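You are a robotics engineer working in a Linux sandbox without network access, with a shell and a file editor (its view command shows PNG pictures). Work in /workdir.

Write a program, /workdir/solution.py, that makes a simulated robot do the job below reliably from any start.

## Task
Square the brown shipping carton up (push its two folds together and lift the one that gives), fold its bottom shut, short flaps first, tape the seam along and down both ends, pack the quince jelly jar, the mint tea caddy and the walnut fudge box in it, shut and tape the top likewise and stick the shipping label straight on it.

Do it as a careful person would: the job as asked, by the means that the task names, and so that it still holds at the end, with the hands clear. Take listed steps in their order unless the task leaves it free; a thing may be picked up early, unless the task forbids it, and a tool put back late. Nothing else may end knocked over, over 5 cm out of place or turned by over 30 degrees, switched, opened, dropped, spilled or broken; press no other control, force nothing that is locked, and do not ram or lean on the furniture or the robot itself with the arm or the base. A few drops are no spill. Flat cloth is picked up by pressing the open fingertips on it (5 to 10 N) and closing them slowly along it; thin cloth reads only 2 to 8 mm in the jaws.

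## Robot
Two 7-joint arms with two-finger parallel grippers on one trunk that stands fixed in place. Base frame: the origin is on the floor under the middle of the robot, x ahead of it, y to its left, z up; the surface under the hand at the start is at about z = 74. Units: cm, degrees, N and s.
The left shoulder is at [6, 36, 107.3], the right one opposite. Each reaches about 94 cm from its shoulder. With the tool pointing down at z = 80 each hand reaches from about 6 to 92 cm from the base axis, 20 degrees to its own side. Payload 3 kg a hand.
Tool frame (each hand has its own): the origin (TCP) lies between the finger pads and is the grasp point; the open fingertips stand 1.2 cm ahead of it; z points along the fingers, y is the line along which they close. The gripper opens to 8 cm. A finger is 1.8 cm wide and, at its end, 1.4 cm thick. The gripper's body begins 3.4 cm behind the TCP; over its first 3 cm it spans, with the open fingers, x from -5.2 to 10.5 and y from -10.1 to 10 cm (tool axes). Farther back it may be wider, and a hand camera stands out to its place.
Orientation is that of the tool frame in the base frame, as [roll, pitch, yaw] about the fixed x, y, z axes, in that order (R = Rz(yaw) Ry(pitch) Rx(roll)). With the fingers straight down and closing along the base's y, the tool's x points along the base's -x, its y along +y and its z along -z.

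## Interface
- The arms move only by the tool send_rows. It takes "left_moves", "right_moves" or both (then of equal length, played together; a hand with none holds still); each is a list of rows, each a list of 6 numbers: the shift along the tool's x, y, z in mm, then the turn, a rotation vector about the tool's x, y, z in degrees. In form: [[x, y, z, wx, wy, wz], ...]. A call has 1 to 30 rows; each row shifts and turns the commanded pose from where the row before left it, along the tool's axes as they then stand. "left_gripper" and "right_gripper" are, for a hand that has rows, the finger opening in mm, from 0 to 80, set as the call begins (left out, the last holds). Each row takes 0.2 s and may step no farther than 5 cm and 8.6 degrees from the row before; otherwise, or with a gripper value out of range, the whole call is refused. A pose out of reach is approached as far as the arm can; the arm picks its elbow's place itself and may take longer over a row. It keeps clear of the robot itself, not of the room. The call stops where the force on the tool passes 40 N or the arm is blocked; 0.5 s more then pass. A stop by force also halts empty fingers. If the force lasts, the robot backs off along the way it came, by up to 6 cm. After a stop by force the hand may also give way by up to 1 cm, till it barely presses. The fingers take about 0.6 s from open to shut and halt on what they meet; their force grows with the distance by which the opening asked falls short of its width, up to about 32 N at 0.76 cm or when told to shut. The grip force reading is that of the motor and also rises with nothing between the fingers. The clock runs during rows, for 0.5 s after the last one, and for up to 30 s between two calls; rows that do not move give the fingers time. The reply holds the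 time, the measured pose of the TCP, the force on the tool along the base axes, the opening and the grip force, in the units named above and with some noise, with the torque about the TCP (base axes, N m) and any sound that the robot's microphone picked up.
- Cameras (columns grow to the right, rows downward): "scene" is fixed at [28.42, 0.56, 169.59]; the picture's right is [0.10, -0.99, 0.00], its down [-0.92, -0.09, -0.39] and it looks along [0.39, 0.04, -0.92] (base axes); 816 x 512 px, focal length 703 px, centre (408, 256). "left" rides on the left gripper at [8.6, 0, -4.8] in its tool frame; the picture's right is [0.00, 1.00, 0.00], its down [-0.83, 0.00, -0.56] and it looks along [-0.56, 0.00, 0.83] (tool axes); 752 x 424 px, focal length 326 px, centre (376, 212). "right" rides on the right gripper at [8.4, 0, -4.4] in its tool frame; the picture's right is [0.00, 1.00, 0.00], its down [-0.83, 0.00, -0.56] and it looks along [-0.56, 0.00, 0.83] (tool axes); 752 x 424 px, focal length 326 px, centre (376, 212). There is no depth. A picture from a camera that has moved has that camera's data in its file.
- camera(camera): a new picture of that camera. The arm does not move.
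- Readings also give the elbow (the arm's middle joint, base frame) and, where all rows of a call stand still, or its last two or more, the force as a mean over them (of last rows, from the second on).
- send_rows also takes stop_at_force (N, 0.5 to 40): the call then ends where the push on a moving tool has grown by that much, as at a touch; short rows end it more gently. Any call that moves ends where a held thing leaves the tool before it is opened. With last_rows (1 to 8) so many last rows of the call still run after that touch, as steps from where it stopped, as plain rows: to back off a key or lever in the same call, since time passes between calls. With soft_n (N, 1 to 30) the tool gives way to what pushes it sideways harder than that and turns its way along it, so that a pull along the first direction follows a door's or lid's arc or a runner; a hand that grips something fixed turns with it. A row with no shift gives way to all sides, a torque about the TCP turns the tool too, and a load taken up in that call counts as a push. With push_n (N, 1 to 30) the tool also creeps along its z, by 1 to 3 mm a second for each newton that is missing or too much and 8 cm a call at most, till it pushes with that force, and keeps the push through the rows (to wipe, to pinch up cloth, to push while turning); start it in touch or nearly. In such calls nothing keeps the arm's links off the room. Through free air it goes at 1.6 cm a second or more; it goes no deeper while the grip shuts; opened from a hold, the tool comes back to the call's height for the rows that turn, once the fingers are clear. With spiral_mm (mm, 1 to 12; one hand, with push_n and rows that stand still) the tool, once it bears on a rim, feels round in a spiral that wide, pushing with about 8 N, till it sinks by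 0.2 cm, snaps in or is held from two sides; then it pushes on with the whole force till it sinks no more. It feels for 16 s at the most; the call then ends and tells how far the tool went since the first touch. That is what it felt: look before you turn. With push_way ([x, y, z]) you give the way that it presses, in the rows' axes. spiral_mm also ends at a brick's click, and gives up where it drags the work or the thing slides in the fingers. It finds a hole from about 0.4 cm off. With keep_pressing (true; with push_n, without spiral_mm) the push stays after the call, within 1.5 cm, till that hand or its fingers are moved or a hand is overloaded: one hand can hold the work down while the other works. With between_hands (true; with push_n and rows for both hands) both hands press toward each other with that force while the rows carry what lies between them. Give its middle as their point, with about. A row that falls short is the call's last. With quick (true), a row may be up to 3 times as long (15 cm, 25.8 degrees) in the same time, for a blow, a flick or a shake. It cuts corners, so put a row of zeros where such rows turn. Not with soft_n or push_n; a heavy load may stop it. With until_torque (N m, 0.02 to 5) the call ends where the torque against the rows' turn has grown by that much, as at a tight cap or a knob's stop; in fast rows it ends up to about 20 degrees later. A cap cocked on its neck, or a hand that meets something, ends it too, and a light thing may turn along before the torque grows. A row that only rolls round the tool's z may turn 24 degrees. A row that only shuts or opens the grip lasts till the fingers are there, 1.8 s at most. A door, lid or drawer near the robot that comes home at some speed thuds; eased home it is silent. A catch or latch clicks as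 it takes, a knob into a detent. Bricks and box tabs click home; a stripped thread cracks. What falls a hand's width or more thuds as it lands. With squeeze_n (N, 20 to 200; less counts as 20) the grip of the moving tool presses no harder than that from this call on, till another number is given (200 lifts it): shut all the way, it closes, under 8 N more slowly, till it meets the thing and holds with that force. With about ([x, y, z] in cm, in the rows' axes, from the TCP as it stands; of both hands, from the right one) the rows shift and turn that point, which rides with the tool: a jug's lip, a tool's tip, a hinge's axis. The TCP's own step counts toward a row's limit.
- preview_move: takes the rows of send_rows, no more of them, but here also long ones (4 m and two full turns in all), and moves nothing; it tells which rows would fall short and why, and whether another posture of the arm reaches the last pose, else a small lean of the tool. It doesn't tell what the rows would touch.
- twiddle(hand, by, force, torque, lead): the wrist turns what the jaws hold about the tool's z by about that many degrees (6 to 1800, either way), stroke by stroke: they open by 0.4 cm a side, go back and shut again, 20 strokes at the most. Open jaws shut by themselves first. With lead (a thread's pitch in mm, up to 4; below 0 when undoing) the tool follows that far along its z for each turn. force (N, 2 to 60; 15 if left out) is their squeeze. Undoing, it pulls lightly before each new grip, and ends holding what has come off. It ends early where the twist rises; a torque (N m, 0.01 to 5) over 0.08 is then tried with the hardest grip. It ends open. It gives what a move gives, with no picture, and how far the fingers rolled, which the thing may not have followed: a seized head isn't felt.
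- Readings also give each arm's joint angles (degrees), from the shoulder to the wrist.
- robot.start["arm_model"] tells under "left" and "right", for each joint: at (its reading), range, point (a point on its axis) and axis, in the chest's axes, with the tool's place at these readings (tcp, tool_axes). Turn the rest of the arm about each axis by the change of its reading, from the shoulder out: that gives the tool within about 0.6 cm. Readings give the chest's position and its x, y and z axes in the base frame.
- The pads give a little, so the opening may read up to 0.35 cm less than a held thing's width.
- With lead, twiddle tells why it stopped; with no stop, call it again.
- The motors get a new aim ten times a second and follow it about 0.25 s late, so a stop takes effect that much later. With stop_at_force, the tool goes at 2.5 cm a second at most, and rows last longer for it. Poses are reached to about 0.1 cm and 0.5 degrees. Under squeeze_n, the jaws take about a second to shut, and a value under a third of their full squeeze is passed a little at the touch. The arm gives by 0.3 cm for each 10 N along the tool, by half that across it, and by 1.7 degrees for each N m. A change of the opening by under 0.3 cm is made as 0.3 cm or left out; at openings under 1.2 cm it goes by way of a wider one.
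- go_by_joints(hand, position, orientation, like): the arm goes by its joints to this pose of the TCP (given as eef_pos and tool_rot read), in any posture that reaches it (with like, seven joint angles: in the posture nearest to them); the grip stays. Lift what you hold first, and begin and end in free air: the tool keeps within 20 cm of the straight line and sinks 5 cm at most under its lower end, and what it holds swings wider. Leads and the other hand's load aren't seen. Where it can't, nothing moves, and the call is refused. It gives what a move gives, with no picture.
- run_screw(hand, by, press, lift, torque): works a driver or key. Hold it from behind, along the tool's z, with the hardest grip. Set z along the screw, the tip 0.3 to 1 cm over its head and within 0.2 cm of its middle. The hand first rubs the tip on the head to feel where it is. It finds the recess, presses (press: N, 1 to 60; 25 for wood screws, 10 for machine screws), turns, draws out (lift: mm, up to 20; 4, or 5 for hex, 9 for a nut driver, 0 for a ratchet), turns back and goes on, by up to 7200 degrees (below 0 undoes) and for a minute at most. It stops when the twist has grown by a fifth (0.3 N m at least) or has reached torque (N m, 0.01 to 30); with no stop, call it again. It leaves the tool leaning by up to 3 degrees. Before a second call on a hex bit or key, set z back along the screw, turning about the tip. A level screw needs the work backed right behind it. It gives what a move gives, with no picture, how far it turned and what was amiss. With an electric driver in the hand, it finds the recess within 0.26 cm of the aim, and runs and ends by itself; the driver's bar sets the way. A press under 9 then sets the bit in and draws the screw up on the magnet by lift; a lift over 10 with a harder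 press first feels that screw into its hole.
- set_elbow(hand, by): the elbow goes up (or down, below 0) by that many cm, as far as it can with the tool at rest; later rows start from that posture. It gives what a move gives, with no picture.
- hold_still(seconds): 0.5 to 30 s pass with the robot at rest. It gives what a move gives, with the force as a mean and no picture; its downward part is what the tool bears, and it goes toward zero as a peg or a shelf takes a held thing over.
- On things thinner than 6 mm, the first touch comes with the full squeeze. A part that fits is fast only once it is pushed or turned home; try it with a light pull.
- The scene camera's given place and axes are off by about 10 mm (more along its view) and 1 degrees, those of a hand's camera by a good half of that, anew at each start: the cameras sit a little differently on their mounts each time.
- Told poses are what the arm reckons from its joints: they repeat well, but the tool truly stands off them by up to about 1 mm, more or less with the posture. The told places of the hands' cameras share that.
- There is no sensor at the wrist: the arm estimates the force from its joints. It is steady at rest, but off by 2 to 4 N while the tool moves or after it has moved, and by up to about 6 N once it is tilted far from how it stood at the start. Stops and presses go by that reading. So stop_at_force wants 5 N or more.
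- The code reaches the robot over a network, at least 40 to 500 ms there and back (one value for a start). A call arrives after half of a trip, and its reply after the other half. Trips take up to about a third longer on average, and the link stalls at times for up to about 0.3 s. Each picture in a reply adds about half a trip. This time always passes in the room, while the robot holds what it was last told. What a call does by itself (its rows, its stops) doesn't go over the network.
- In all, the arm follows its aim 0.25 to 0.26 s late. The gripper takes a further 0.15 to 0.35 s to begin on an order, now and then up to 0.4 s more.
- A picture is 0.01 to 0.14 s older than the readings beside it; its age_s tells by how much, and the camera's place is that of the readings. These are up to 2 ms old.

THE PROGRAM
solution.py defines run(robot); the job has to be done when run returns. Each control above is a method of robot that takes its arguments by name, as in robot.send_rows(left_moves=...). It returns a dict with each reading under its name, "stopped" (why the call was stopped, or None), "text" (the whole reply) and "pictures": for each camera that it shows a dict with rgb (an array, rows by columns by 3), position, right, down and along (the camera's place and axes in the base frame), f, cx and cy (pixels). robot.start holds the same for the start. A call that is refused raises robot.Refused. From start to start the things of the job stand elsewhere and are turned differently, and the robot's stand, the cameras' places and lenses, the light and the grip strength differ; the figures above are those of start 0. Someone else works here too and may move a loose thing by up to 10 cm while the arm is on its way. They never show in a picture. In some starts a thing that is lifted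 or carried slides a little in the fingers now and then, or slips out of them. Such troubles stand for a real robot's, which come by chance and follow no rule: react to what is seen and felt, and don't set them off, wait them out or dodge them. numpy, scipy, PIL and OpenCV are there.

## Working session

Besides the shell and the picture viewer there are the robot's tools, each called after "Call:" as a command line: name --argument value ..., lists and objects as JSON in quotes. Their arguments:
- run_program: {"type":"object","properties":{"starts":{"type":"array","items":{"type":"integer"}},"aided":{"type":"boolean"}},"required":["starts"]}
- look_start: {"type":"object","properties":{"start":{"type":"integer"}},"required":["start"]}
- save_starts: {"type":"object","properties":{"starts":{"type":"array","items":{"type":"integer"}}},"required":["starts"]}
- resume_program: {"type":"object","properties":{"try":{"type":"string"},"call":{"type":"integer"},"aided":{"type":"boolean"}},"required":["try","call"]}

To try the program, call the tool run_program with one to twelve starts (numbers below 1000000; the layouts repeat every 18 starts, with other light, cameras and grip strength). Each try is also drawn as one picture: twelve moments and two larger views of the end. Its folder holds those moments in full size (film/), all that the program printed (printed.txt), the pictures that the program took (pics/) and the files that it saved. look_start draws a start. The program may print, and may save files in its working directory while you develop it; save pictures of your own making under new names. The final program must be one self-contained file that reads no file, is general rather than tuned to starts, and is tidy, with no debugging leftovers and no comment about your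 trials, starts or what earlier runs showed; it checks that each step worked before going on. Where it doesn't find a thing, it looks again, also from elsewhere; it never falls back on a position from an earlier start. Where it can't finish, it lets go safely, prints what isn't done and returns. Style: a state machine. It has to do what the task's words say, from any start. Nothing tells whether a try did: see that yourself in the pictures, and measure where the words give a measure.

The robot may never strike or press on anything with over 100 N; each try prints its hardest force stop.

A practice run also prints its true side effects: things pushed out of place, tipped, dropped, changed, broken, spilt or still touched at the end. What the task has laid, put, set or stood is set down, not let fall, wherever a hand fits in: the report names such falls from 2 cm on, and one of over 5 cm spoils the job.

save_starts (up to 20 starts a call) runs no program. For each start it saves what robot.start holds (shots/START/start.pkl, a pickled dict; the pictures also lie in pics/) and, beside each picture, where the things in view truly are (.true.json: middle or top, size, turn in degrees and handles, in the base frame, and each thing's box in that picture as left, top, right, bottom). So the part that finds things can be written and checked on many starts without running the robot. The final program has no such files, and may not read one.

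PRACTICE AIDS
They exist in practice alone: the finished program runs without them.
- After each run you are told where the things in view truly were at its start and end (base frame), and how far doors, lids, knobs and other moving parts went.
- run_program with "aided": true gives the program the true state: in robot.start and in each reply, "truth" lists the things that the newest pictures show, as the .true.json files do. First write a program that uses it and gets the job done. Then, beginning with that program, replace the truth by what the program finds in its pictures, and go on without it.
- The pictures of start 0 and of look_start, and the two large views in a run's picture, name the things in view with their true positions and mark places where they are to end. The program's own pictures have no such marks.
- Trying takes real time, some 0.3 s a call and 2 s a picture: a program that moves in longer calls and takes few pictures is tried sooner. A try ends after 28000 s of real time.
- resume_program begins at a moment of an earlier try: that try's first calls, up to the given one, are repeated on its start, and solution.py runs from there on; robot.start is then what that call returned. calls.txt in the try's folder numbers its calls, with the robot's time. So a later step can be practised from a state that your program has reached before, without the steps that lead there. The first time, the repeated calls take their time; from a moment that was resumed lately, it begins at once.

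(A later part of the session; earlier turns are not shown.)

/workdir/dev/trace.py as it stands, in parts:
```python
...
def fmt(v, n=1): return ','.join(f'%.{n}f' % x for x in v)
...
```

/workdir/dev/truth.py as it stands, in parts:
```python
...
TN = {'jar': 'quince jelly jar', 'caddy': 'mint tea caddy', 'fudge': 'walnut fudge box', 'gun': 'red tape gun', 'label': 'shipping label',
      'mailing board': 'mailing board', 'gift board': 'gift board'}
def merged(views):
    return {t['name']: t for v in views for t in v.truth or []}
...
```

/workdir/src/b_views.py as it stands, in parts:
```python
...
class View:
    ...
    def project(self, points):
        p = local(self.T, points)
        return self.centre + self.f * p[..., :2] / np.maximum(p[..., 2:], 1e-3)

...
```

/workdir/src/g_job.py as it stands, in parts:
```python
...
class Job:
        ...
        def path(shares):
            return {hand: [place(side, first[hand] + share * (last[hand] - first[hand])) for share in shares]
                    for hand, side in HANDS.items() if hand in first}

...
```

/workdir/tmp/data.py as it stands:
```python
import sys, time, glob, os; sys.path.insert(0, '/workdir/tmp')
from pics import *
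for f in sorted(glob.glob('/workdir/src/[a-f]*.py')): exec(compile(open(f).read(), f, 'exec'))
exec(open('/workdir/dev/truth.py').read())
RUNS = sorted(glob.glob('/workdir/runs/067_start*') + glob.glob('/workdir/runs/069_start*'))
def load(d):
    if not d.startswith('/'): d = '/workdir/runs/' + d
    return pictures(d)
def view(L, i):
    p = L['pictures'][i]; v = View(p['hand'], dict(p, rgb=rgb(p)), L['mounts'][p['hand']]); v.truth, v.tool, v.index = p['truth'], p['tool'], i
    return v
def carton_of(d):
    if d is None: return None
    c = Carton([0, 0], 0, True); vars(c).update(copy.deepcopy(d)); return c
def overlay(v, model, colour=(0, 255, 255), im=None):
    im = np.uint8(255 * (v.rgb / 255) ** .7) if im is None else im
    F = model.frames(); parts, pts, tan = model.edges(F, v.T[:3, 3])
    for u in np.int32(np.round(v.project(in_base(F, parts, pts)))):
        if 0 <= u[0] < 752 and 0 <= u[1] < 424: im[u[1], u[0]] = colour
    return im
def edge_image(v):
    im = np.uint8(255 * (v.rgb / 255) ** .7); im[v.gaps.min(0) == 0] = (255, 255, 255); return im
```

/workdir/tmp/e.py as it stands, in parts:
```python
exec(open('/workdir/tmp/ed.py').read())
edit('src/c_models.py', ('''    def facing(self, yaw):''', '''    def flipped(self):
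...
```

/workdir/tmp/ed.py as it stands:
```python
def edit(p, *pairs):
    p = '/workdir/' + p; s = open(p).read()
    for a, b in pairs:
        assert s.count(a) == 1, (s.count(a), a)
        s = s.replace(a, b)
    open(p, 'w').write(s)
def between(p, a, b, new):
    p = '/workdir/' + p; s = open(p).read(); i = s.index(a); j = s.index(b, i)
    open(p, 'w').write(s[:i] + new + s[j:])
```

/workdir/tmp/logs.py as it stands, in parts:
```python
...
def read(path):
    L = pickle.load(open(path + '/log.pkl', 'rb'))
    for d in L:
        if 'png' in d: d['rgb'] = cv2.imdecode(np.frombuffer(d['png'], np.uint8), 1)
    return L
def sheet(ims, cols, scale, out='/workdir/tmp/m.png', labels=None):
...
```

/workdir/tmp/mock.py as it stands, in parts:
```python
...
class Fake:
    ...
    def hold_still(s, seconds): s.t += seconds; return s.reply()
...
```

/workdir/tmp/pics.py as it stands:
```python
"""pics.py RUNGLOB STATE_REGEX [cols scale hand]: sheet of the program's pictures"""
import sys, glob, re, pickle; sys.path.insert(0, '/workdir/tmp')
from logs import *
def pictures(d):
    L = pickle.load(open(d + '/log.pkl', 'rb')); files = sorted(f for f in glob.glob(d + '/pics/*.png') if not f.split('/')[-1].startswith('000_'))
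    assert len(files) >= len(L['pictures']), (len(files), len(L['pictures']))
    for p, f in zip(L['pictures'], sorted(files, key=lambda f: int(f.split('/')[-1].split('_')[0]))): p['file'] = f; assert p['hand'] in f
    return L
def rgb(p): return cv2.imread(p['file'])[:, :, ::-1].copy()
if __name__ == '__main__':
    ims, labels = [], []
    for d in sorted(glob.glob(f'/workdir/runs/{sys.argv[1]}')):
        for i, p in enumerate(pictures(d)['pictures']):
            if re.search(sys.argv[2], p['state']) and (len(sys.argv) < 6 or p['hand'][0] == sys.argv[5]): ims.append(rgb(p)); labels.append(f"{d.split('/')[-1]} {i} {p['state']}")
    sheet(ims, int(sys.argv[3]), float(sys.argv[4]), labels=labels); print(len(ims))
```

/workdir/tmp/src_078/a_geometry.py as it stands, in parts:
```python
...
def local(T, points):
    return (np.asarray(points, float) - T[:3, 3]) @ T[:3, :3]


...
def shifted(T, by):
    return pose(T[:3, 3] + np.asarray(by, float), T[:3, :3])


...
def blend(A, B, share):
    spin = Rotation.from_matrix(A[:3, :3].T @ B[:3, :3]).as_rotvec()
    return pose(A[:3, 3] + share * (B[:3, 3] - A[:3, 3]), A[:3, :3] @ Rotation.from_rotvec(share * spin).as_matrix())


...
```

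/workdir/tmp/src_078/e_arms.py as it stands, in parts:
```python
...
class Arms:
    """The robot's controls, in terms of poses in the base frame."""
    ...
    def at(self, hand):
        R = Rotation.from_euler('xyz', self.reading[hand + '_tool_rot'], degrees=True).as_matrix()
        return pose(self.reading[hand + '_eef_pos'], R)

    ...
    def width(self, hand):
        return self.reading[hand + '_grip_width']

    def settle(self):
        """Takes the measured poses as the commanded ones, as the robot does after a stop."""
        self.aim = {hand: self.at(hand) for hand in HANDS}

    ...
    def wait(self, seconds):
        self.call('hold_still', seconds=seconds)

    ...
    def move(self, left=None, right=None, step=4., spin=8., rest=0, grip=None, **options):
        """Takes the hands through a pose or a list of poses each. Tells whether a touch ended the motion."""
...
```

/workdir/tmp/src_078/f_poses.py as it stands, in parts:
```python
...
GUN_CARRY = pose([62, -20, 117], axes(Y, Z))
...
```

View /workdir/tmp/m.png

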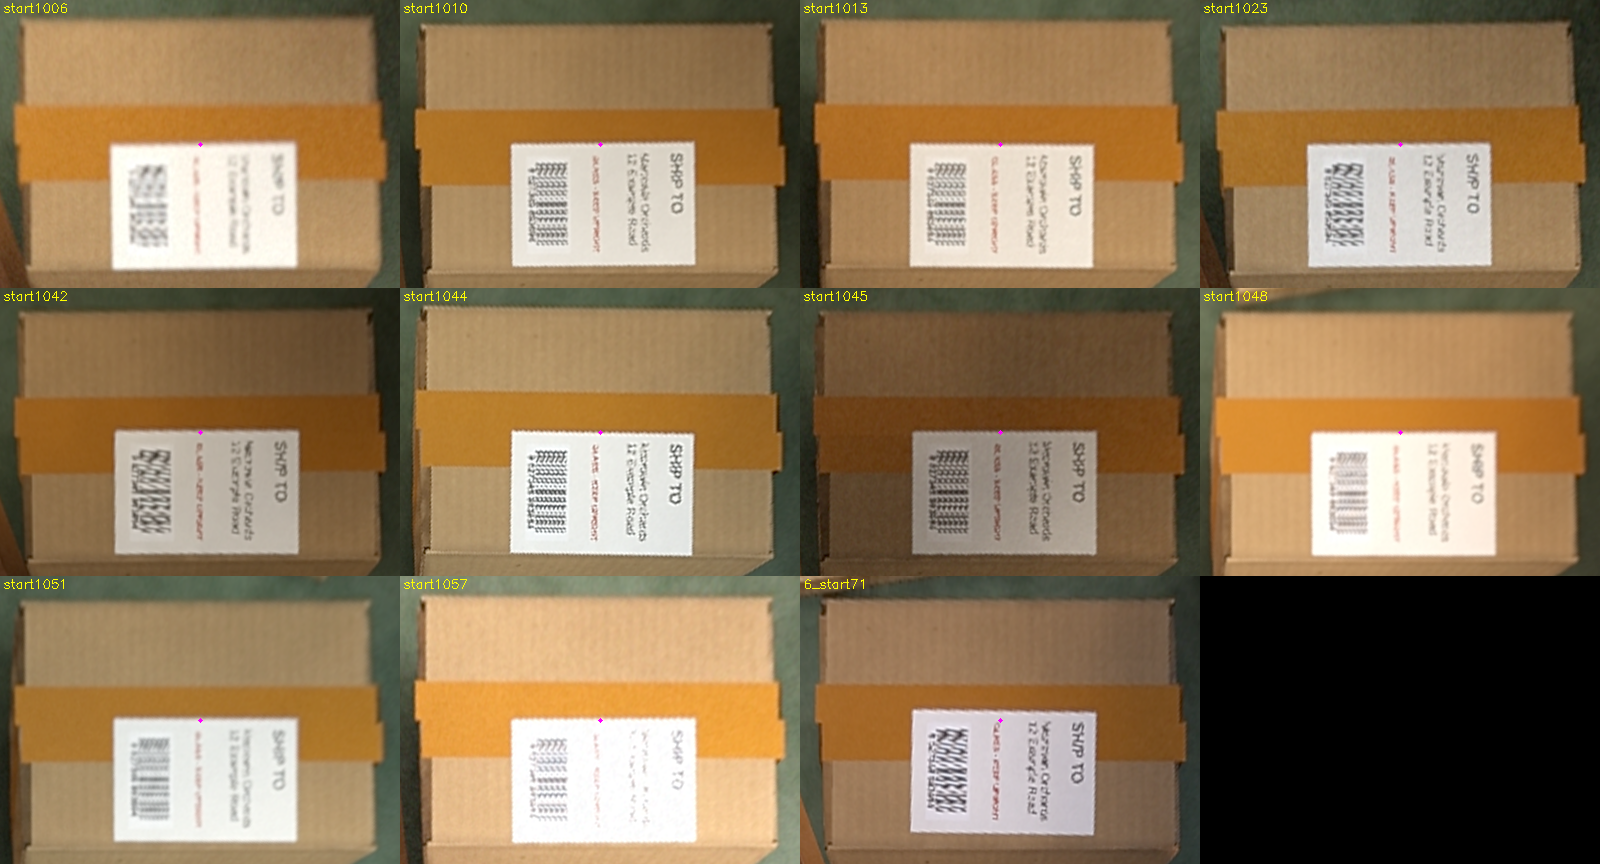

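```bash
cd /workdir && export OMP_NUM_THREADS=1 && cat > tmp/c7.py <<'E'
import sys; sys.path.insert(0,'/workdir/tmp')
from data import *
L=load('086_start1007')
f=[f for f in L['finds'] if f['kind']=='caddy' and len(f['views'])==4][0]
vs=[view(L,i) for i in f['views']]
print(merged(vs)[TN['caddy']]); print(merged(vs)[TN['fudge']])
for f in L['finds']:
    if f['kind']=='jar' and f['state']=='pick_gift': print(merged([view(L,f['views'][0])])[TN['jar']])
ims=[]
for v in vs:
    u=np.int32(v.project(np.array([79.9,51.1,76.6]))); im=np.pad(v.rgb,((100,100),(100,100),(0,0)))
    ims.append(cv2.resize(im[u[1]+30:u[1]+170,u[0]+30:u[0]+170],(420,420),interpolation=cv2.INTER_CUBIC) if 0<=u[0]<752 and 0<=u[1]<424 else np.zeros((420,420,3),np.uint8))
S=[view(L,i) for i in L['finds'][0]['views']]
for v in S[::2]:
    u=np.int32(v.project(np.array([75.7,36,79]))); im=np.pad(v.rgb,((100,100),(100,100),(0,0)))
    ims.append(cv2.resize(im[u[1]+10:u[1]+190,u[0]+10:u[0]+190],(420,420),interpolation=cv2.INTER_CUBIC) if 0<=u[0]<752 and 0<=u[1]<424 else np.zeros((420,420,3),np.uint8))
sheet(ims,4,1)
E
python3 tmp/c7.py; cat dev/trace.py | head -80
```

```text
{'name': 'mint tea caddy', 'centre': [79.9, 51.1, 76.6], 'size': [5.2, 5.2, 7.5], 'yaw': 174.0, 'tilt': 89, 'foot_top_z': [72.9, 80.3]}
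{'name': 'walnut fudge box', 'centre': [61.8, 38.8, 77.2], 'size': [7.5, 4.6, 4.0], 'yaw': 79.0, 'tilt': 0, 'foot_top_z': [75.2, 79.2]}
{'name': 'quince jelly jar', 'centre': [80.4, 35.1, 78.7], 'size': [5.4, 5.4, 7.1], 'yaw': 79.0, 'tilt': 0, 'foot_top_z': [75.2, 82.3]}


# ---- dev: logging
import pickle, sys, time
LOG = dict(pictures=[], finds=[]); TRACE = open('trace.txt', 'w'); JOB = []
def note(*a): print(*a, file=TRACE, flush=True)
def fmt(v, n=1): return ','.join(f'%.{n}f' % x for x in v)
_call, _snap, _init = Arms.call, Job.snap, Job.__init__
NCALL = [0]
def call(self, control, **a):
    n = len(self.sounds); NCALL[0] += 1
    try: s = _call(self, control, **a)
    except Setback as e:
        note('   REFUSED', control, e); raise
    r = self.reading; f = sys._getframe(1)
    while f.f_back and not isinstance(f.f_locals.get('self'), Job): f = f.f_back
    hands = [h for h in HANDS if h + '_moves' in a or a.get('hand') == h] or HANDS
    note(' #%d %.0fs %s:%d' % (NCALL[0], r['t'], f.f_code.co_name, f.f_lineno), 'JUMP' * (control == 'go_by_joints'), *[f"{h[0].upper()} {fmt(r[h + '_eef_pos'])} F{fmt(r[h + '_ft_force'], 0)} w{r[h + '_grip_width']:.2f}/{r[h + '_gripper_force']:.0f} q{fmt(r[h + '_joint angles'], 0)} e{r[h + '_elbow'][1]:.0f}" for h in hands],
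         *self.sounds[n:], 'STOP ' + s[:150] if s else '', *[l[:140] for l in r['text'].split('\n') if 'reach' in l or 'short' in l])
    return s
def snap(self, hand):
    r = self.arms.robot.camera(camera=hand); p = r['pictures'][hand]; NCALL[0] += 1
    v = View(hand, p, self.mounts[hand]); v.truth = r.get('truth'); v.tool = self.arms.at(hand); v.index = len(LOG['pictures'])
    LOG['pictures'].append(dict({k: x for k, x in p.items() if k != 'rgb'}, hand=hand, truth=v.truth, tool=v.tool, width=self.arms.width(hand), state=STATE[0], call=NCALL[0],
                                other=self.arms.at('left' if hand == 'right' else 'right')))
    return v
def init(self, robot):
    _init(self, robot); JOB[:] = [self]
Arms.call, Job.snap, Job.__init__ = call, snap, init
STATE = ['']
def dump():
    j = JOB[0]; LOG['mounts'] = j.mounts
    pickle.dump(LOG, open('log.pkl', 'wb'))
def plain(x): return copy.deepcopy(vars(x)) if isinstance(x, Carton) else x
SAVES = {}
def traced(name):
    f = getattr(Job, name)
    def g(self, *a):
        if name != 'recover':
            STATE[0] = name
            SAVES[NCALL[0]] = name, copy.deepcopy({k: plain(v) for k, v in vars(self).items() if k not in ('arms', 'views')})
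            LOG['saves'] = SAVES
        note('==', name, self.visit, 'after call', NCALL[0])
        try: return f(self, *a)
        except Setback as e:
            note('!! SETBACK', name, str(e)[:200]); print('!', name, '#%d' % NCALL[0], str(e)[:90]); raise
        finally: dump()
    setattr(Job, name, g)
for _n in STATES_DEV: traced(_n)
def peek(job):
    T = {}
    for cam in ('left', 'right', 'scene'):
        T.update({t['name']: t for t in job.arms.robot.camera(camera=cam).get('truth') or []}); NCALL[0] += 1
    return show(true_carton(T, job.carton)) + ' FL' + fmt(job.arms.force('left'), 0) + ' FR' + fmt(job.arms.force('right'), 0)
```

View /workdir/tmp/m.png

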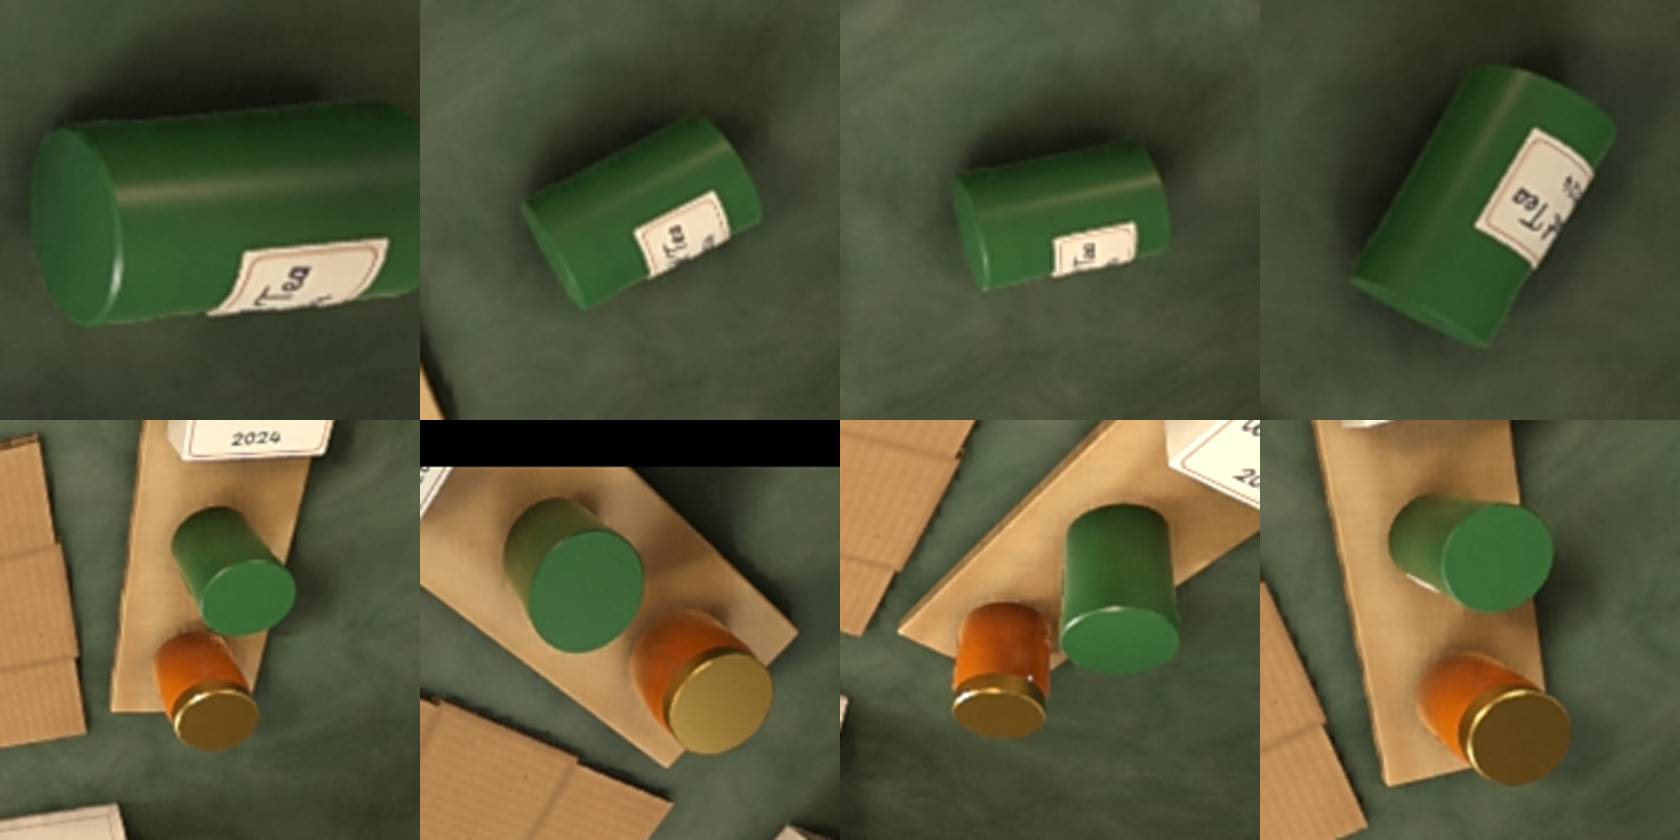

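```bash
cd /workdir && export OMP_NUM_THREADS=1 && python3 - <<'E'
import pickle, numpy as np
S=pickle.load(open('shots/1000/start.pkl','rb'))
m=S['arm_model']['left']
print(m if not isinstance(m,dict) else {k:v for k,v in m.items()})
E
cat tmp/fk.py; grep -n -B8 -A3 "left the tool" runs/073_start38/trace.txt | cut -c1-220; ls dev
```

```text
{'at': [3.69, -20.19, 5.37, 140.36, 2.17, 59.76, 7.71], 'range': [[-164.0, 164.0], [-99.0, 99.0], [-164.0, 164.0], [6.0, 174.0], [-164.0, 164.0], [-33.0, 179.0], [-209.0, 119.0]], 'point': [[6.0, 36.0, 0.0], [6.0, 36.0, 0.0], [-4.88, 36.7, 29.66], [2.76, 35.44, 32.49], [39.72, 30.16, 20.28], [39.72, 30.16, 20.28], [48.44, 28.99, 9.58]], 'axis': [[0.0, 0.0, -1.0], [0.0644, 0.9979, 0.0], [0.3444, -0.0222, -0.9386], [0.1517, 0.9879, 0.0323], [-0.8562, 0.115, 0.5036], [0.1328, 0.9911, -0.0005], [0.0, 0.0005, 1.0]], 'slides': [False, False, False, False, False, False, False], 'tcp': [48.44, 28.98, -0.42], 'tool_axes': [[-1.0, -0.0013, 0.0], [-0.0013, 1.0, -0.0005], [0.0, -0.0005, -1.0]]}
exec(open('/workdir/tmp/data.py').read())
import pickle
S = pickle.load(open(sorted(glob.glob('/workdir/shots/*/start.pkl'))[0], 'rb')); AM = S['arm_model']; CH = np.array(S['chest position'])
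for m in AM.values():
    if isinstance(m, dict) and 'at' in m: m['joints'] = [dict(at=a, point=p, axis=x) for a, p, x in zip(m['at'], m['point'], m['axis'])]
def links(hand, q):
    m = AM[hand]; J = m['joints'] if 'joints' in m else m; T = pose(CH); out = []
    for j, a in zip(J, q):
        p, R = np.array(j['point']), turn(unit(j['axis']), a - j['at']); T = T @ pose(p - R @ p, R); out.append(T)
    return out, out[-1] @ pose(m['tcp'], np.array(m['tool_axes']).T)
def meet(a, b):
    p, u, q, v = map(np.array, (a['point'], a['axis'], b['point'], b['axis'])); t = np.linalg.lstsq(np.c_[u, -v], q - p, rcond=None)[0]
    return p + t[0] * u
def balls(hand, q, gun=False):
    J = AM[hand]['joints']; Ts, tool = links(hand, q); W = meet(J[4], J[5]); E = np.array(J[3]['point'])
    f = unit(J[4]['axis']); f = f * np.sign(f @ (W - E)); s = unit(J[5]['axis']); s = s * np.sign(-s[1]); out = {}
    seg = lambda a, b, r: np.array([[*(a + (b - a) * k), r] for k in np.linspace(0, 1, 8)])
    def put(name, T, *segs): B = np.vstack(segs); B[:, :3] = apply(T, B[:, :3]); out[name] = B
    put('fore', Ts[4], seg(W - 34 * f, W - 21 * f, 5.5), seg(W - 20 * f + 4 * s, W - 10 * f + 8.5 * s, 3), seg(W - 10 * f + 8.5 * s, W + 9.5 * s, 3.3), seg(W, W + 7.5 * s, 5.3))
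    V = meet(J[6], J[5]); d = unit(np.array(AM[hand]['tcp']) - V)
    put('wrist', Ts[5], seg(W, V, 4.7), seg(V - 3.5 * d, V + 8 * d, 4.6))
    put('hand', tool, seg(np.array([0, -8, -6.]), np.array([0, 8, -6.]), 2.5), seg(np.array([0, -7.5, -8.5]), np.array([0, 7.5, -8.5]), 2.8), seg(np.array([3, 0, -7.]), np.array([8.5, 0, -6.5]), 2.6))
    if gun: put('gun', tool, *[seg(np.array([-6.9 + 4.5 * cos(a), 2.65 + 4.5 * sin(a), -1.4]), np.array([-6.9 + 4.5 * cos(a), 2.65 + 4.5 * sin(a), 1.6]), 1) for a in range(0, 360, 30)], seg(np.zeros(3), np.array([11, 0, 0.]), 1.5))
    return out
def gap(A, B):
    return min(((np.linalg.norm(a[:, None, :3] - b[:, :3], axis=2) - a[:, 3:] - b[:, 3]).min(), m, n) for m, a in A.items() for n, b in B.items())
if __name__ == '__main__':
    worst = {}
    for d in sum((sorted(glob.glob('/workdir/runs/' + g)) for g in sys.argv[1:]), []):
        if not os.path.exists(d + '/trace.txt'): continue
        q = {}; src = open(d + '/solution.py').read().split('\n')
        for l in open(d + '/trace.txt'):
            m = re.match(r' #(\d+) \d+s (\w+):(\d+)', l)
            if not m: continue
            for h, a in re.findall(r'([LR]) \S+ F\S+ w\S+ q(\S+)', l): q[h] = np.array(a.split(','), float)
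            if len(q) < 2: continue
            g = gap(balls('left', q['L']), balls('right', q['R'], m[2] == 'tape'))
            worst.setdefault((m[2], src[int(m[3]) - 1].strip()[:70]), []).append((round(g[0], 1), *g[1:], d[-2:], m[1]))
    for k, v in sorted(worst.items(), key=lambda kv: min(kv[1]))[:16]: print(*k, '|', *min(v), '| med %.1f' % np.median([x[0] for x in v]))
40- #129 337s tape:1330  R 35.8,-3.6,98.3 F-7,1,-2 w2.20 q11,-4,14,162,120,80,-56 e-33 rip 
41- #130 340s tape:1331  R 36.0,-3.6,95.4 F-10,0,-2 w2.25 q11,3,14,161,119,81,-61 e-32 rip rip 
42- #131 341s tape:1333  R 34.3,-3.5,95.4 F-3,-0,-4 w2.25 q12,1,15,163,121,82,-62 e-32 
43- #132 343s tape:1336  L 69.4,-6.5,101.5 F-0,-2,0 w6.00 q36,40,-3,69,-1,66,29 e20 
44- #133 346s tape:1337  L 52.0,34.0,113.0 F1,-0,1 w8.00 q21,-18,-17,129,-6,69,7 e39 
45- #134 348s tape:1338  R 49.1,-5.2,118.0 F-0,-0,-3 w2.23 q10,-14,7,141,106,73,30 e-35 snap 
46-   > roller -17.1,-3.3,0.5 sag 0.9
47-== return_gun 0 after call 135
48: #136 351s return_gun:1344  R 61.9,-20.3,117.3 F-3,1,-1 w0.00 q-1,8,-5,117,87,95,54 e-37 thud STOP stopped in row 5 (right hand): the held thing left the tool; the commanded pose is now the measured one
49:!! SETBACK return_gun stopped in row 5 (right hand): the held thing left the tool; the commanded pose is now the measured one
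50-== recover 0 after call 136
51- #137 352s recover:1476  L 52.0,33.9,113.0 F1,-0,1 w8.00 q21,-18,-17,129,-6,69,7 e39 R 61.9,-20.3,117.3 F-2,0,-1 w0.00 q-1,8,-5,116,87,95,54 e-37 
52- #138 354s recover:1483  L 52.0,33.9,113.0 F1,-0,1 w8.00 q21,-18,-17,129,-6,69,7 e39 
aided.py
blk.py
c1.py
c2.py
c3.py
d1.py
e1.py
e2.py
e3.py
e4.py
e5.py
e6.py
e7.py
e8.py
f1.py
f2.py
f3.py
f4.py
f5.py
f6.py
f7.py
f8.py
g1.py
g2.py
h1.py
h2.py
h3.py
h4.py
h5.py
h6.py
kin.py
l1.py
l2.py
lib0.py
lib1.py
lib2.py
p1.py
q1.py
q2.py
q3.py
q4.py
q5.py
q6.py
q7.py
s1.py
s2.py
s3.py
s4.py
shadow.py
t1.py
t2.py
t3.py
t4.py
t5.py
t6.py
t7.py
tools.py
trace.py
truth.py
u1.py
u2.py
x1.py
```

```bash
cd /workdir && export OMP_NUM_THREADS=1 && sed -n 130,140p runs/073_start38/calls.txt | cut -c1-260; cat dev/u2.py tmp/g.sh; grep -h "clamp:" runs/086_start1007/trace.txt | cut -c1-170 | head -4
cat > dev/v1.py <<'E'

def run(robot):
    arms = Arms.__new__(Arms); arms.robot, arms.sounds = robot, []; arms.reading = robot.hold_still(seconds=.5); arms.settle()
    def tell(s): print(s, arms.reading['t'], fmt(arms.at('right')[:3, 3]), arms.width('right'), arms.reading['right_gripper_force'])
    class J: pass
    tell('start')
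    try:
        arms.move(right=GUN_CARRY, step=4); tell('moved')
        arms.wait(5); tell('waited')
    except Setback as e: tell(str(e)[:60])
Arms.call = _call
E
python3 build.py shadow dev/v1.py
```

```text
130 336.7 s send_rows
131 339.6 s send_rows
132 341.0 s send_rows
133 342.6 s send_rows
134 345.6 s send_rows
135 348.5 s send_rows
136 348.6 s camera
137 350.6 s send_rows
138 352.2 s hold_still
139 353.9 s send_rows
140 354.9 s send_rows

_call2 = Arms.call
def call2(self, control, **a):
    s = _call2(self, control, **a)
    if JOB[0].held == 'gun' and ('right_moves' in a):
        for cam in ('scene', 'right'):
            g = {t['name']: t for t in self.robot.camera(camera=cam)['truth']}.get(TN['gun']); NCALL[0] += 1
            if g: break
        tool = self.at('right')
        if g:
            c, h = local(tool, g['centre']), local(tool, g['handles'][0]); d = h - c
            sag = math.degrees(math.atan2(-d[2], d[0])); pry = math.degrees(math.atan2(d[1], d[0])) + 10.3
            note('      G x%.1f z%.1f sag%.0f pry%.0f' % (h[0] - 6.3 * cos(sag), h[2] + 6.3 * sin(sag), sag, pry))
    return s
Arms.call = call2
sed 's/ q[-0-9,]* e-*[0-9]*//g; s/STOP.*/STOP/' runs/$1/trace.txt | grep -E ' R |  G |sag' | grep -v ' L ' | awk '/  G /{print " =>", $2,$3,$4,$5; next} {sub(/ [0-9]+s /," "); printf "%s", $0} /w[4-8]\./{print ""}' | cut -c1-150
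 #150 399s clamp:1124  L 66.5,23.1,96.8 F4,-0,-0 w4.98/0 q-8,41,0,92,68,102,13 e39 R 58.1,0.1,96.8 F2,-1,3 w5.02/0 q17,18,9,129,131,57,-8 e-30 
 #151 401s clamp:1125  L 66.0,21.6,87.8 F3,-1,0 w4.98/0 q-7,50,1,90,68,98,7 e39 R 58.7,1.6,87.8 F2,-0,2 w5.02/0 q17,32,9,123,134,62,-16 e-28 
 #152 404s clamp:1126  L 65.5,20.3,87.8 F7,8,-2 w5.02/1 q-5,49,0,92,69,97,7 e38 R 59.3,3.0,87.9 F-1,-8,4 w5.02/1 q18,33,9,121,134,60,-15 e-27 
 #153 408s clamp:1127  L 65.2,18.1,94.0 F4,7,-0 w4.98/0 q-2,37,-1,104,79,91,99 e37 R 65.5,-0.3,93.3 F2,-8,2 w5.02/0 q7,43,9,98,90,79,99 e-31 
shadow 1710 lines
```

Call:
resume_program --try "073_start38" --call 136

```text
start 38: the program ran to its end; ended at 352 s after 2 calls; force stops 0; side effects: none; picture: runs/087_start38/film.png
truly, at the start (base frame, cm): brown shipping carton middle [69.2, 1.5, 74.2], turned -90.0 degrees; quince jelly jar middle [80.8, 21.1, 78.7], turned 69.0 degrees; brown shipping carton inside top [64.7, 1.5, 81.8], turned -90.0 degrees; mint tea caddy middle [71.9, 24.6, 78.9], turned 69.0 degrees; walnut fudge box middle [63.1, 28.0, 77.2], turned 69.0 degrees; shipping label middle [79.1, -34.9, 82.7], turned -98.0 degrees; brown shipping carton back bottom flap middle [60.3, -13.5, 75.1], turned to 0.0 degrees (shut 90.0, open 0.0); brown shipping carton back wall middle [69.2, -13.5, 75.1], turned to 178.0 degrees (shut 90.0, open 0.0); brown shipping carton back top flap middle [78.1, -13.5, 75.1], turned to 0.0 degrees (shut 90.0, open 0.0); mailing board middle [71.2, -41.1, 74.6], turned -98.0 degrees; label feeder middle [81.7, -35.3, 78.9], turned -98.0 degrees; red tape gun middle [69.0, -46.0, 78.1], turned -8.0 degrees; brown shipping carton front bottom flap middle [60.3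, 1.5, 74.2], turned to 0.0 degrees (shut 90.0, open 0.0); brown shipping carton left bottom flap middle [60.7, 5.0, 74.8], turned to 0.0 degrees (shut 90.0, open 0.0); brown shipping carton left wall middle [69.2, 5.0, 74.8], turned to 2.0 degrees (shut 90.0, open 0.0); brown shipping carton front top flap middle [78.1, 1.5, 74.2], turned to 0.0 degrees (shut 90.0, open 0.0)
truly, at the end (base frame, cm): brown shipping carton middle [65.7, 3.0, 86.6], turned 171.0 degrees; quince jelly jar middle [80.8, 21.1, 78.7], turned 69.0 degrees; brown shipping carton inside top [64.4, -4.6, 91.1], turned 171.0 degrees; mint tea caddy middle [71.9, 24.6, 78.9], turned 69.0 degrees; walnut fudge box middle [63.1, 28.0, 77.2], turned 69.0 degrees; shipping label middle [79.1, -34.9, 82.7], turned -98.0 degrees; brown shipping carton back bottom flap middle [63.3, -8.3, 91.7], turned to 90.4 degrees (shut 90.0, open 0.0); laundry lamp switch middle [69.0, 56.6, 110.1], turned to 12.0 degrees (shut -12.0, open 12.0); brown shipping carton left bottom flap middle [71.5, -5.6, 91.2], turned to 91.4 degrees (shut 90.0, open 0.0); brown shipping carton right bottom flap middle [56.9, -3.5, 91.1], turned to 93.0 degrees (shut 90.0, open 0.0); brown shipping carton back wall middle [62.7, -12.1, 86.6], turned to 92.2 degrees (shut 90.0, open 0.0); brown shipping carton front bottom flap middle [65.1, -0.8, 91.7], turned to 90.3 degrees (shut 90.0, open 0.0); brown shipping carton left wall middle [75.2, -6.3, 86.6], turned to 87.8 degrees (shut 90.0, open 0.0); brown shipping carton right wall middle [53.1, -2.8, 86.6], turned to 87.8 degrees (shut 90.0, open 0.0); brown shipping carton back top flap middle [62.7, -12.1, 77.8], turned to 0.6 degrees (shut 90.0, open 0.0); red tape gun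 middle [72.5, -20.5, 77.4], turned 178.0 degrees
truly, parts that move: brown shipping carton back bottom flap turns from 90 (shut) to 0 (open) degrees: 0 at the start, -1.4 to 90.4 on the way, 90.4 at the end; brown shipping carton back wall turns from 90 (shut) to 0 (open) degrees: 178 at the start, 45 to 178 on the way, 92.2 at the end; brown shipping carton back top flap turns from 90 (shut) to 0 (open) degrees: 0 at the start, -0.1 to 1.2 on the way, 0.6 at the end; brown shipping carton front bottom flap turns from 90 (shut) to 0 (open) degrees: 0 at the start, -2.2 to 90.4 on the way, 90.3 at the end; brown shipping carton left bottom flap turns from 90 (shut) to 0 (open) degrees: 0 at the start, -1.1 to 151.4 on the way, 91.4 at the end; brown shipping carton left wall turns from 90 (shut) to 0 (open) degrees: 2 at the start, 2 to 135 on the way, 87.8 at the end; brown shipping carton front top flap turns from 90 (shut) to 0 (open) degrees: 0 at the start, 0 to 1.7 on the way, 0.9 at the end; brown shipping carton left top flap turns from 90 (shut) to 0 (open) degrees: 0 at the start, 0 to 0 on the way, 0 at the end
start 349.7 49.1,-5.2,117.9 2.23 20.1
stopped in row 5 (right hand): the held thing left the tool; 351.5 62.0,-20.1,117.0 0.0 15.2
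```

```bash
cd /workdir && export OMP_NUM_THREADS=1 && cat > dev/v1.py <<'E'

def run(robot):
    arms = Arms.__new__(Arms); arms.robot, arms.sounds = robot, []; arms.reading = robot.hold_still(seconds=.5); arms.settle()
    def tell(s):
        g = {t['name']: t for c in ('scene', 'right') for t in robot.camera(camera=c)['truth']}.get(TN['gun'])
        print(s, arms.reading['t'], fmt(arms.at('right')[:3, 3]), arms.width('right'), g and fmt(local(arms.at('right'), g['centre'])), g and fmt(local(arms.at('right'), g['handles'][0])))
    tell('start')
    try:
        A = arms.aim['right']
        for k in (.25, .5, .75, 1):
            arms.move(right=blend(A, GUN_CARRY, k), step=1); tell('moved')
        arms.wait(5); tell('waited')
    except Setback as e: tell(str(e)[:60])
Arms.call = _call
E
python3 build.py shadow dev/v1.py
```

```text
shadow 1713 lines
```

Call:
resume_program --try "073_start38" --call 136 --aided true

```text
start 38: the program ran to its end; ended at 363 s after 18 calls; force stops 0; side effects: pc gun is still touched; picture: runs/088_start38/film.png
truly, at the start (base frame, cm): brown shipping carton middle [69.2, 1.5, 74.2], turned -90.0 degrees; quince jelly jar middle [80.8, 21.1, 78.7], turned 69.0 degrees; brown shipping carton inside top [64.7, 1.5, 81.8], turned -90.0 degrees; mint tea caddy middle [71.9, 24.6, 78.9], turned 69.0 degrees; walnut fudge box middle [63.1, 28.0, 77.2], turned 69.0 degrees; shipping label middle [79.1, -34.9, 82.7], turned -98.0 degrees; brown shipping carton back bottom flap middle [60.3, -13.5, 75.1], turned to 0.0 degrees (shut 90.0, open 0.0); brown shipping carton back wall middle [69.2, -13.5, 75.1], turned to 178.0 degrees (shut 90.0, open 0.0); brown shipping carton back top flap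 middle [78.1, -13.5, 75.1], turned to 0.0 degrees (shut 90.0, open 0.0); mailing board middle [71.2, -41.1, 74.6], turned -98.0 degrees; label feeder middle [81.7, -35.3, 78.9], turned -98.0 degrees; red tape gun middle [69.0, -46.0, 78.1], turned -8.0 degrees; brown shipping carton front bottom flap middle [60.3, 1.5, 74.2], turned to 0.0 degrees (shut 90.0, open 0.0); brown shipping carton left bottom flap middle [60.7, 5.0, 74.8], turned to 0.0 degrees (shut 90.0, open 0.0); brown shipping carton left wall middle [69.2, 5.0, 74.8], turned to 2.0 degrees (shut 90.0, open 0.0); brown shipping carton front top flap middle [78.1, 1.5, 74.2], turned to 0.0 degrees (shut 90.0, open 0.0)
truly, at the end (base frame, cm): brown shipping carton middle [65.1, 1.7, 86.6], turned 175.0 degrees; quince jelly jar middle [80.8, 21.1, 78.7], turned 69.0 degrees; brown shipping carton inside top [64.3, -5.9, 91.1], turned 175.0 degrees; mint tea caddy middle [71.9, 24.6, 78.9], turned 69.0 degrees; walnut fudge box middle [63.1, 28.0, 77.2], turned 69.0 degrees; shipping label middle [79.1, -34.9, 82.7], turned -98.0 degrees; red tape gun middle [63.6, -19.8, 113.7], turned 143.0 degrees; brown shipping carton back bottom flap middle [63.4, -9.7, 91.7], turned to 90.4 degrees (shut 90.0, open 0.0); brown shipping carton right bottom flap middle [56.7, -5.3, 91.1], turned to 93.0 degrees (shut 90.0, open 0.0); brown shipping carton left bottom flap middle [71.4, -6.5, 91.2], turned to 91.5 degrees (shut 90.0, open 0.0); brown shipping carton back wall middle [63.0, -13.5, 86.6], turned to 92.2 degrees (shut 90.0, open 0.0); brown shipping carton front bottom flap middle [64.7, -2.1, 91.7], turned to 90.3 degrees (shut 90.0, open 0.0); brown shipping carton right wall middle [52.9, -4.8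, 86.6], turned to 87.8 degrees (shut 90.0, open 0.0); brown shipping carton left wall middle [75.2, -7.0, 86.6], turned to 87.8 degrees (shut 90.0, open 0.0); brown shipping carton right top flap middle [52.9, -4.8, 78.2], turned to 0.1 degrees (shut 90.0, open 0.0); gift board middle [71.9, 24.6, 74.6], turned 69.0 degrees
truly, parts that move: brown shipping carton back bottom flap turns from 90 (shut) to 0 (open) degrees: 0 at the start, 0 to 90.4 on the way, 90.4 at the end; brown shipping carton back wall turns from 90 (shut) to 0 (open) degrees: 178 at the start, 92.2 to 178 on the way, 92.2 at the end; brown shipping carton back top flap turns from 90 (shut) to 0 (open) degrees: 0 at the start, 0 to 0 on the way, 0 at the end; brown shipping carton front bottom flap turns from 90 (shut) to 0 (open) degrees: 0 at the start, 0 to 90.3 on the way, 90.3 at the end; brown shipping carton left bottom flap turns from 90 (shut) to 0 (open) degrees: 0 at the start, 0 to 91.5 on the way, 91.5 at the end; brown shipping carton left wall turns from 90 (shut) to 0 (open) degrees: 2 at the start, 2 to 87.8 on the way, 87.8 at the end; brown shipping carton front top flap turns from 90 (shut) to 0 (open) degrees: 0 at the start, 0 to 0.9 on the way, 0.9 at the end; brown shipping carton right bottom flap turns from 90 (shut) to 0 (open) degrees: 93 at the start, 93 to 93 on the way, 93 at the end
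start 349.7 49.2,-5.2,117.9 2.23 -3.2,1.6,0.2 6.1,0.1,0.1
moved 351.5 52.4,-8.9,117.7 2.23 -3.3,1.6,0.2 6.2,0.1,0.1
moved 353.3 55.6,-12.7,117.4 2.23 -3.3,1.6,0.2 6.1,0.1,0.1
moved 355.1 58.8,-16.3,117.3 2.2 -3.2,1.7,0.2 6.2,-0.0,0.2
moved 356.9 62.0,-20.0,117.0 2.2 -3.3,1.6,0.2 6.1,0.0,0.1
waited 362.8 62.0,-20.0,117.0 2.2 -3.3,1.6,0.2 6.1,0.0,0.2
```

```bash
cd /workdir && export OMP_NUM_THREADS=1 && python3 - <<'E'
exec(open('tmp/ed.py').read())
edit('dev/v1.py',("""        for k in (.25, .5, .75, 1):
            arms.move(right=blend(A, GUN_CARRY, k), step=1); tell('moved')
""","""        for step in (1.5, 2, 2.5, 3, 4):
            for T in (GUN_CARRY, shifted(GUN_CARRY, -12 * Z), GUN_CARRY, A): arms.move(right=T, step=step, spin=2.5 * step)
            tell('step %s' % step)
"""))
E
python3 build.py shadow dev/v1.py
```

```text
shadow 1714 lines
```

Call:
resume_program --try "073_start38" --call 136 --aided true

```text
start 38: the program ran to its end; ended at 367 s after 14 calls; force stops 0; side effects: none; picture: runs/089_start38/film.png
truly, at the start (base frame, cm): brown shipping carton middle [69.2, 1.5, 74.2], turned -90.0 degrees; quince jelly jar middle [80.8, 21.1, 78.7], turned 69.0 degrees; brown shipping carton inside top [64.7, 1.5, 81.8], turned -90.0 degrees; mint tea caddy middle [71.9, 24.6, 78.9], turned 69.0 degrees; walnut fudge box middle [63.1, 28.0, 77.2], turned 69.0 degrees; shipping label middle [79.1, -34.9, 82.7], turned -98.0 degrees; brown shipping carton back bottom flap middle [60.3, -13.5, 75.1], turned to 0.0 degrees (shut 90.0, open 0.0); brown shipping carton back wall middle [69.2, -13.5, 75.1], turned to 178.0 degrees (shut 90.0, open 0.0); brown shipping carton back top flap middle [78.1, -13.5, 75.1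], turned to 0.0 degrees (shut 90.0, open 0.0); mailing board middle [71.2, -41.1, 74.6], turned -98.0 degrees; label feeder middle [81.7, -35.3, 78.9], turned -98.0 degrees; red tape gun middle [69.0, -46.0, 78.1], turned -8.0 degrees; brown shipping carton front bottom flap middle [60.3, 1.5, 74.2], turned to 0.0 degrees (shut 90.0, open 0.0); brown shipping carton left bottom flap middle [60.7, 5.0, 74.8], turned to 0.0 degrees (shut 90.0, open 0.0); brown shipping carton left wall middle [69.2, 5.0, 74.8], turned to 2.0 degrees (shut 90.0, open 0.0); brown shipping carton front top flap middle [78.1, 1.5, 74.2], turned to 0.0 degrees (shut 90.0, open 0.0)
truly, at the end (base frame, cm): brown shipping carton middle [64.7, 11.7, 86.6], turned -176.0 degrees; quince jelly jar middle [80.8, 21.1, 78.7], turned 69.0 degrees; brown shipping carton inside top [65.3, 4.1, 91.1], turned -176.0 degrees; mint tea caddy middle [71.9, 24.6, 78.9], turned 69.0 degrees; walnut fudge box middle [63.1, 28.0, 77.2], turned 69.0 degrees; shipping label middle [79.1, -34.9, 82.7], turned -98.0 degrees; brown shipping carton back bottom flap middle [65.0, 0.2, 91.7], turned to 90.4 degrees (shut 90.0, open 0.0); laundry lamp switch middle [69.0, 56.6, 110.1], turned to 12.0 degrees (shut -12.0, open 12.0); brown shipping carton back wall middle [65.3, -3.6, 86.6], turned to 92.2 degrees (shut 90.0, open 0.0); brown shipping carton right bottom flap middle [57.7, 3.4, 91.1], turned to 93.0 degrees (shut 90.0, open 0.0); brown shipping carton left bottom flap middle [72.4, 4.7, 91.2], turned to 91.3 degrees (shut 90.0, open 0.0); brown shipping carton front bottom flap middle [65.0, 7.9, 91.7], turned to 90.3 degrees (shut 90.0, open 0.0); brown shipping carton right wall middle [53.9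, 3.2, 86.6], turned to 87.8 degrees (shut 90.0, open 0.0); red tape gun middle [72.9, -15.9, 76.9], turned -168.0 degrees; brown shipping carton back top flap middle [65.3, -3.7, 77.8], turned to -0.6 degrees (shut 90.0, open 0.0); brown shipping carton left wall middle [76.2, 4.8, 86.6], turned to 87.8 degrees (shut 90.0, open 0.0)
truly, parts that move: brown shipping carton back bottom flap turns from 90 (shut) to 0 (open) degrees: 0 at the start, 0 to 90.4 on the way, 90.4 at the end; brown shipping carton back wall turns from 90 (shut) to 0 (open) degrees: 178 at the start, 92.2 to 178 on the way, 92.2 at the end; brown shipping carton back top flap turns from 90 (shut) to 0 (open) degrees: 0 at the start, -0.6 to 0 on the way, -0.6 at the end; brown shipping carton front bottom flap turns from 90 (shut) to 0 (open) degrees: 0 at the start, 0 to 90.3 on the way, 90.3 at the end; brown shipping carton left bottom flap turns from 90 (shut) to 0 (open) degrees: 0 at the start, 0 to 91.5 on the way, 91.3 at the end; brown shipping carton left wall turns from 90 (shut) to 0 (open) degrees: 2 at the start, 2 to 87.8 on the way, 87.8 at the end; brown shipping carton front top flap turns from 90 (shut) to 0 (open) degrees: 0 at the start, 0 to 0.9 on the way, 0.9 at the end; brown shipping carton right bottom flap turns from 90 (shut) to 0 (open) degrees: 93 at the start, 93 to 93 on the way, 93 at the end
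start 349.7 49.2,-5.2,117.9 2.23 -3.2,1.6,0.2 6.1,0.1,0.1
step 1.5 361.1 49.1,-5.2,117.9 2.2 -3.2,1.6,0.2 6.2,-0.0,0.1
stopped in row 3 (right hand): the held thing left the tool; 366.8 61.9,-20.0,110.9 0.0 -34.0,11.1,4.3 -33.9,19.9,7.9
```

```bash
cd /workdir; ls; wc -l src/*; cat build.py
```

```text
build.py
dev
pics
runs
shots
solution.py
src
start0
tmp
trace.txt
  112 src/a_geometry.py
  132 src/b_views.py
  217 src/c_models.py
  180 src/d_finding.py
  129 src/e_arms.py
  150 src/f_poses.py
  623 src/g_job.py
 1543 total
"""python3 build.py final|aided|shadow [extra files] [--resume RUN CALL] [--until STATE[:END]]"""
import sys, glob, re, pickle
mode = sys.argv[1]; args = sys.argv[2:]
s = ''.join(open(f).read() for f in sorted(glob.glob('/workdir/src/*.py')))
if mode != 'final':
    names = sorted(set(re.findall(r"(?:return|else|state = |: )\s*'([a-z_]+)'", s)) & set(re.findall(r'    def (\w+)\(self\):', s)) | {'survey', 'recover'})
    s += '\nSTATES_DEV = %r\n' % names + open('/workdir/dev/truth.py').read() + open('/workdir/dev/trace.py').read() + open(f'/workdir/dev/{mode}.py').read()
    for a in args:
        if a.endswith('.py'): s += open(a).read()
    if '--until' in args:
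        st, _, end = args[args.index('--until') + 1].partition(':')
        s += f"\n_u = Job.{st}\nJob.{st} = lambda self: None if {end!r} in ('', self.end) else _u(self)\n"
    if '--resume' in args:
        run, call = args[args.index('--resume') + 1:][:2]
        name, state = pickle.load(open(f'/workdir/runs/{run}/log.pkl', 'rb'))['saves'][int(call)]
        s += f"""
_state = pickle.loads({pickle.dumps(state, 2)!r})
def _resume(self):
    self.arms.wait(.5); self.arms.settle(); vars(self).update(_state); NCALL[0] += {call}
    c = self.carton; self.carton = Carton([0, 0], 0, True); vars(self.carton).update(c)
    return {name!r}
Job.survey = _resume
_Arms = Arms.__init__
def _ai(self, robot):
    self.robot, self.sounds = robot, []; self.reading = robot.hold_still(seconds=.5); self.settle()
Arms.__init__ = _ai
"""
open('/workdir/solution.py', 'w').write(s)
print(mode, len(s.split('\n')), 'lines')
```

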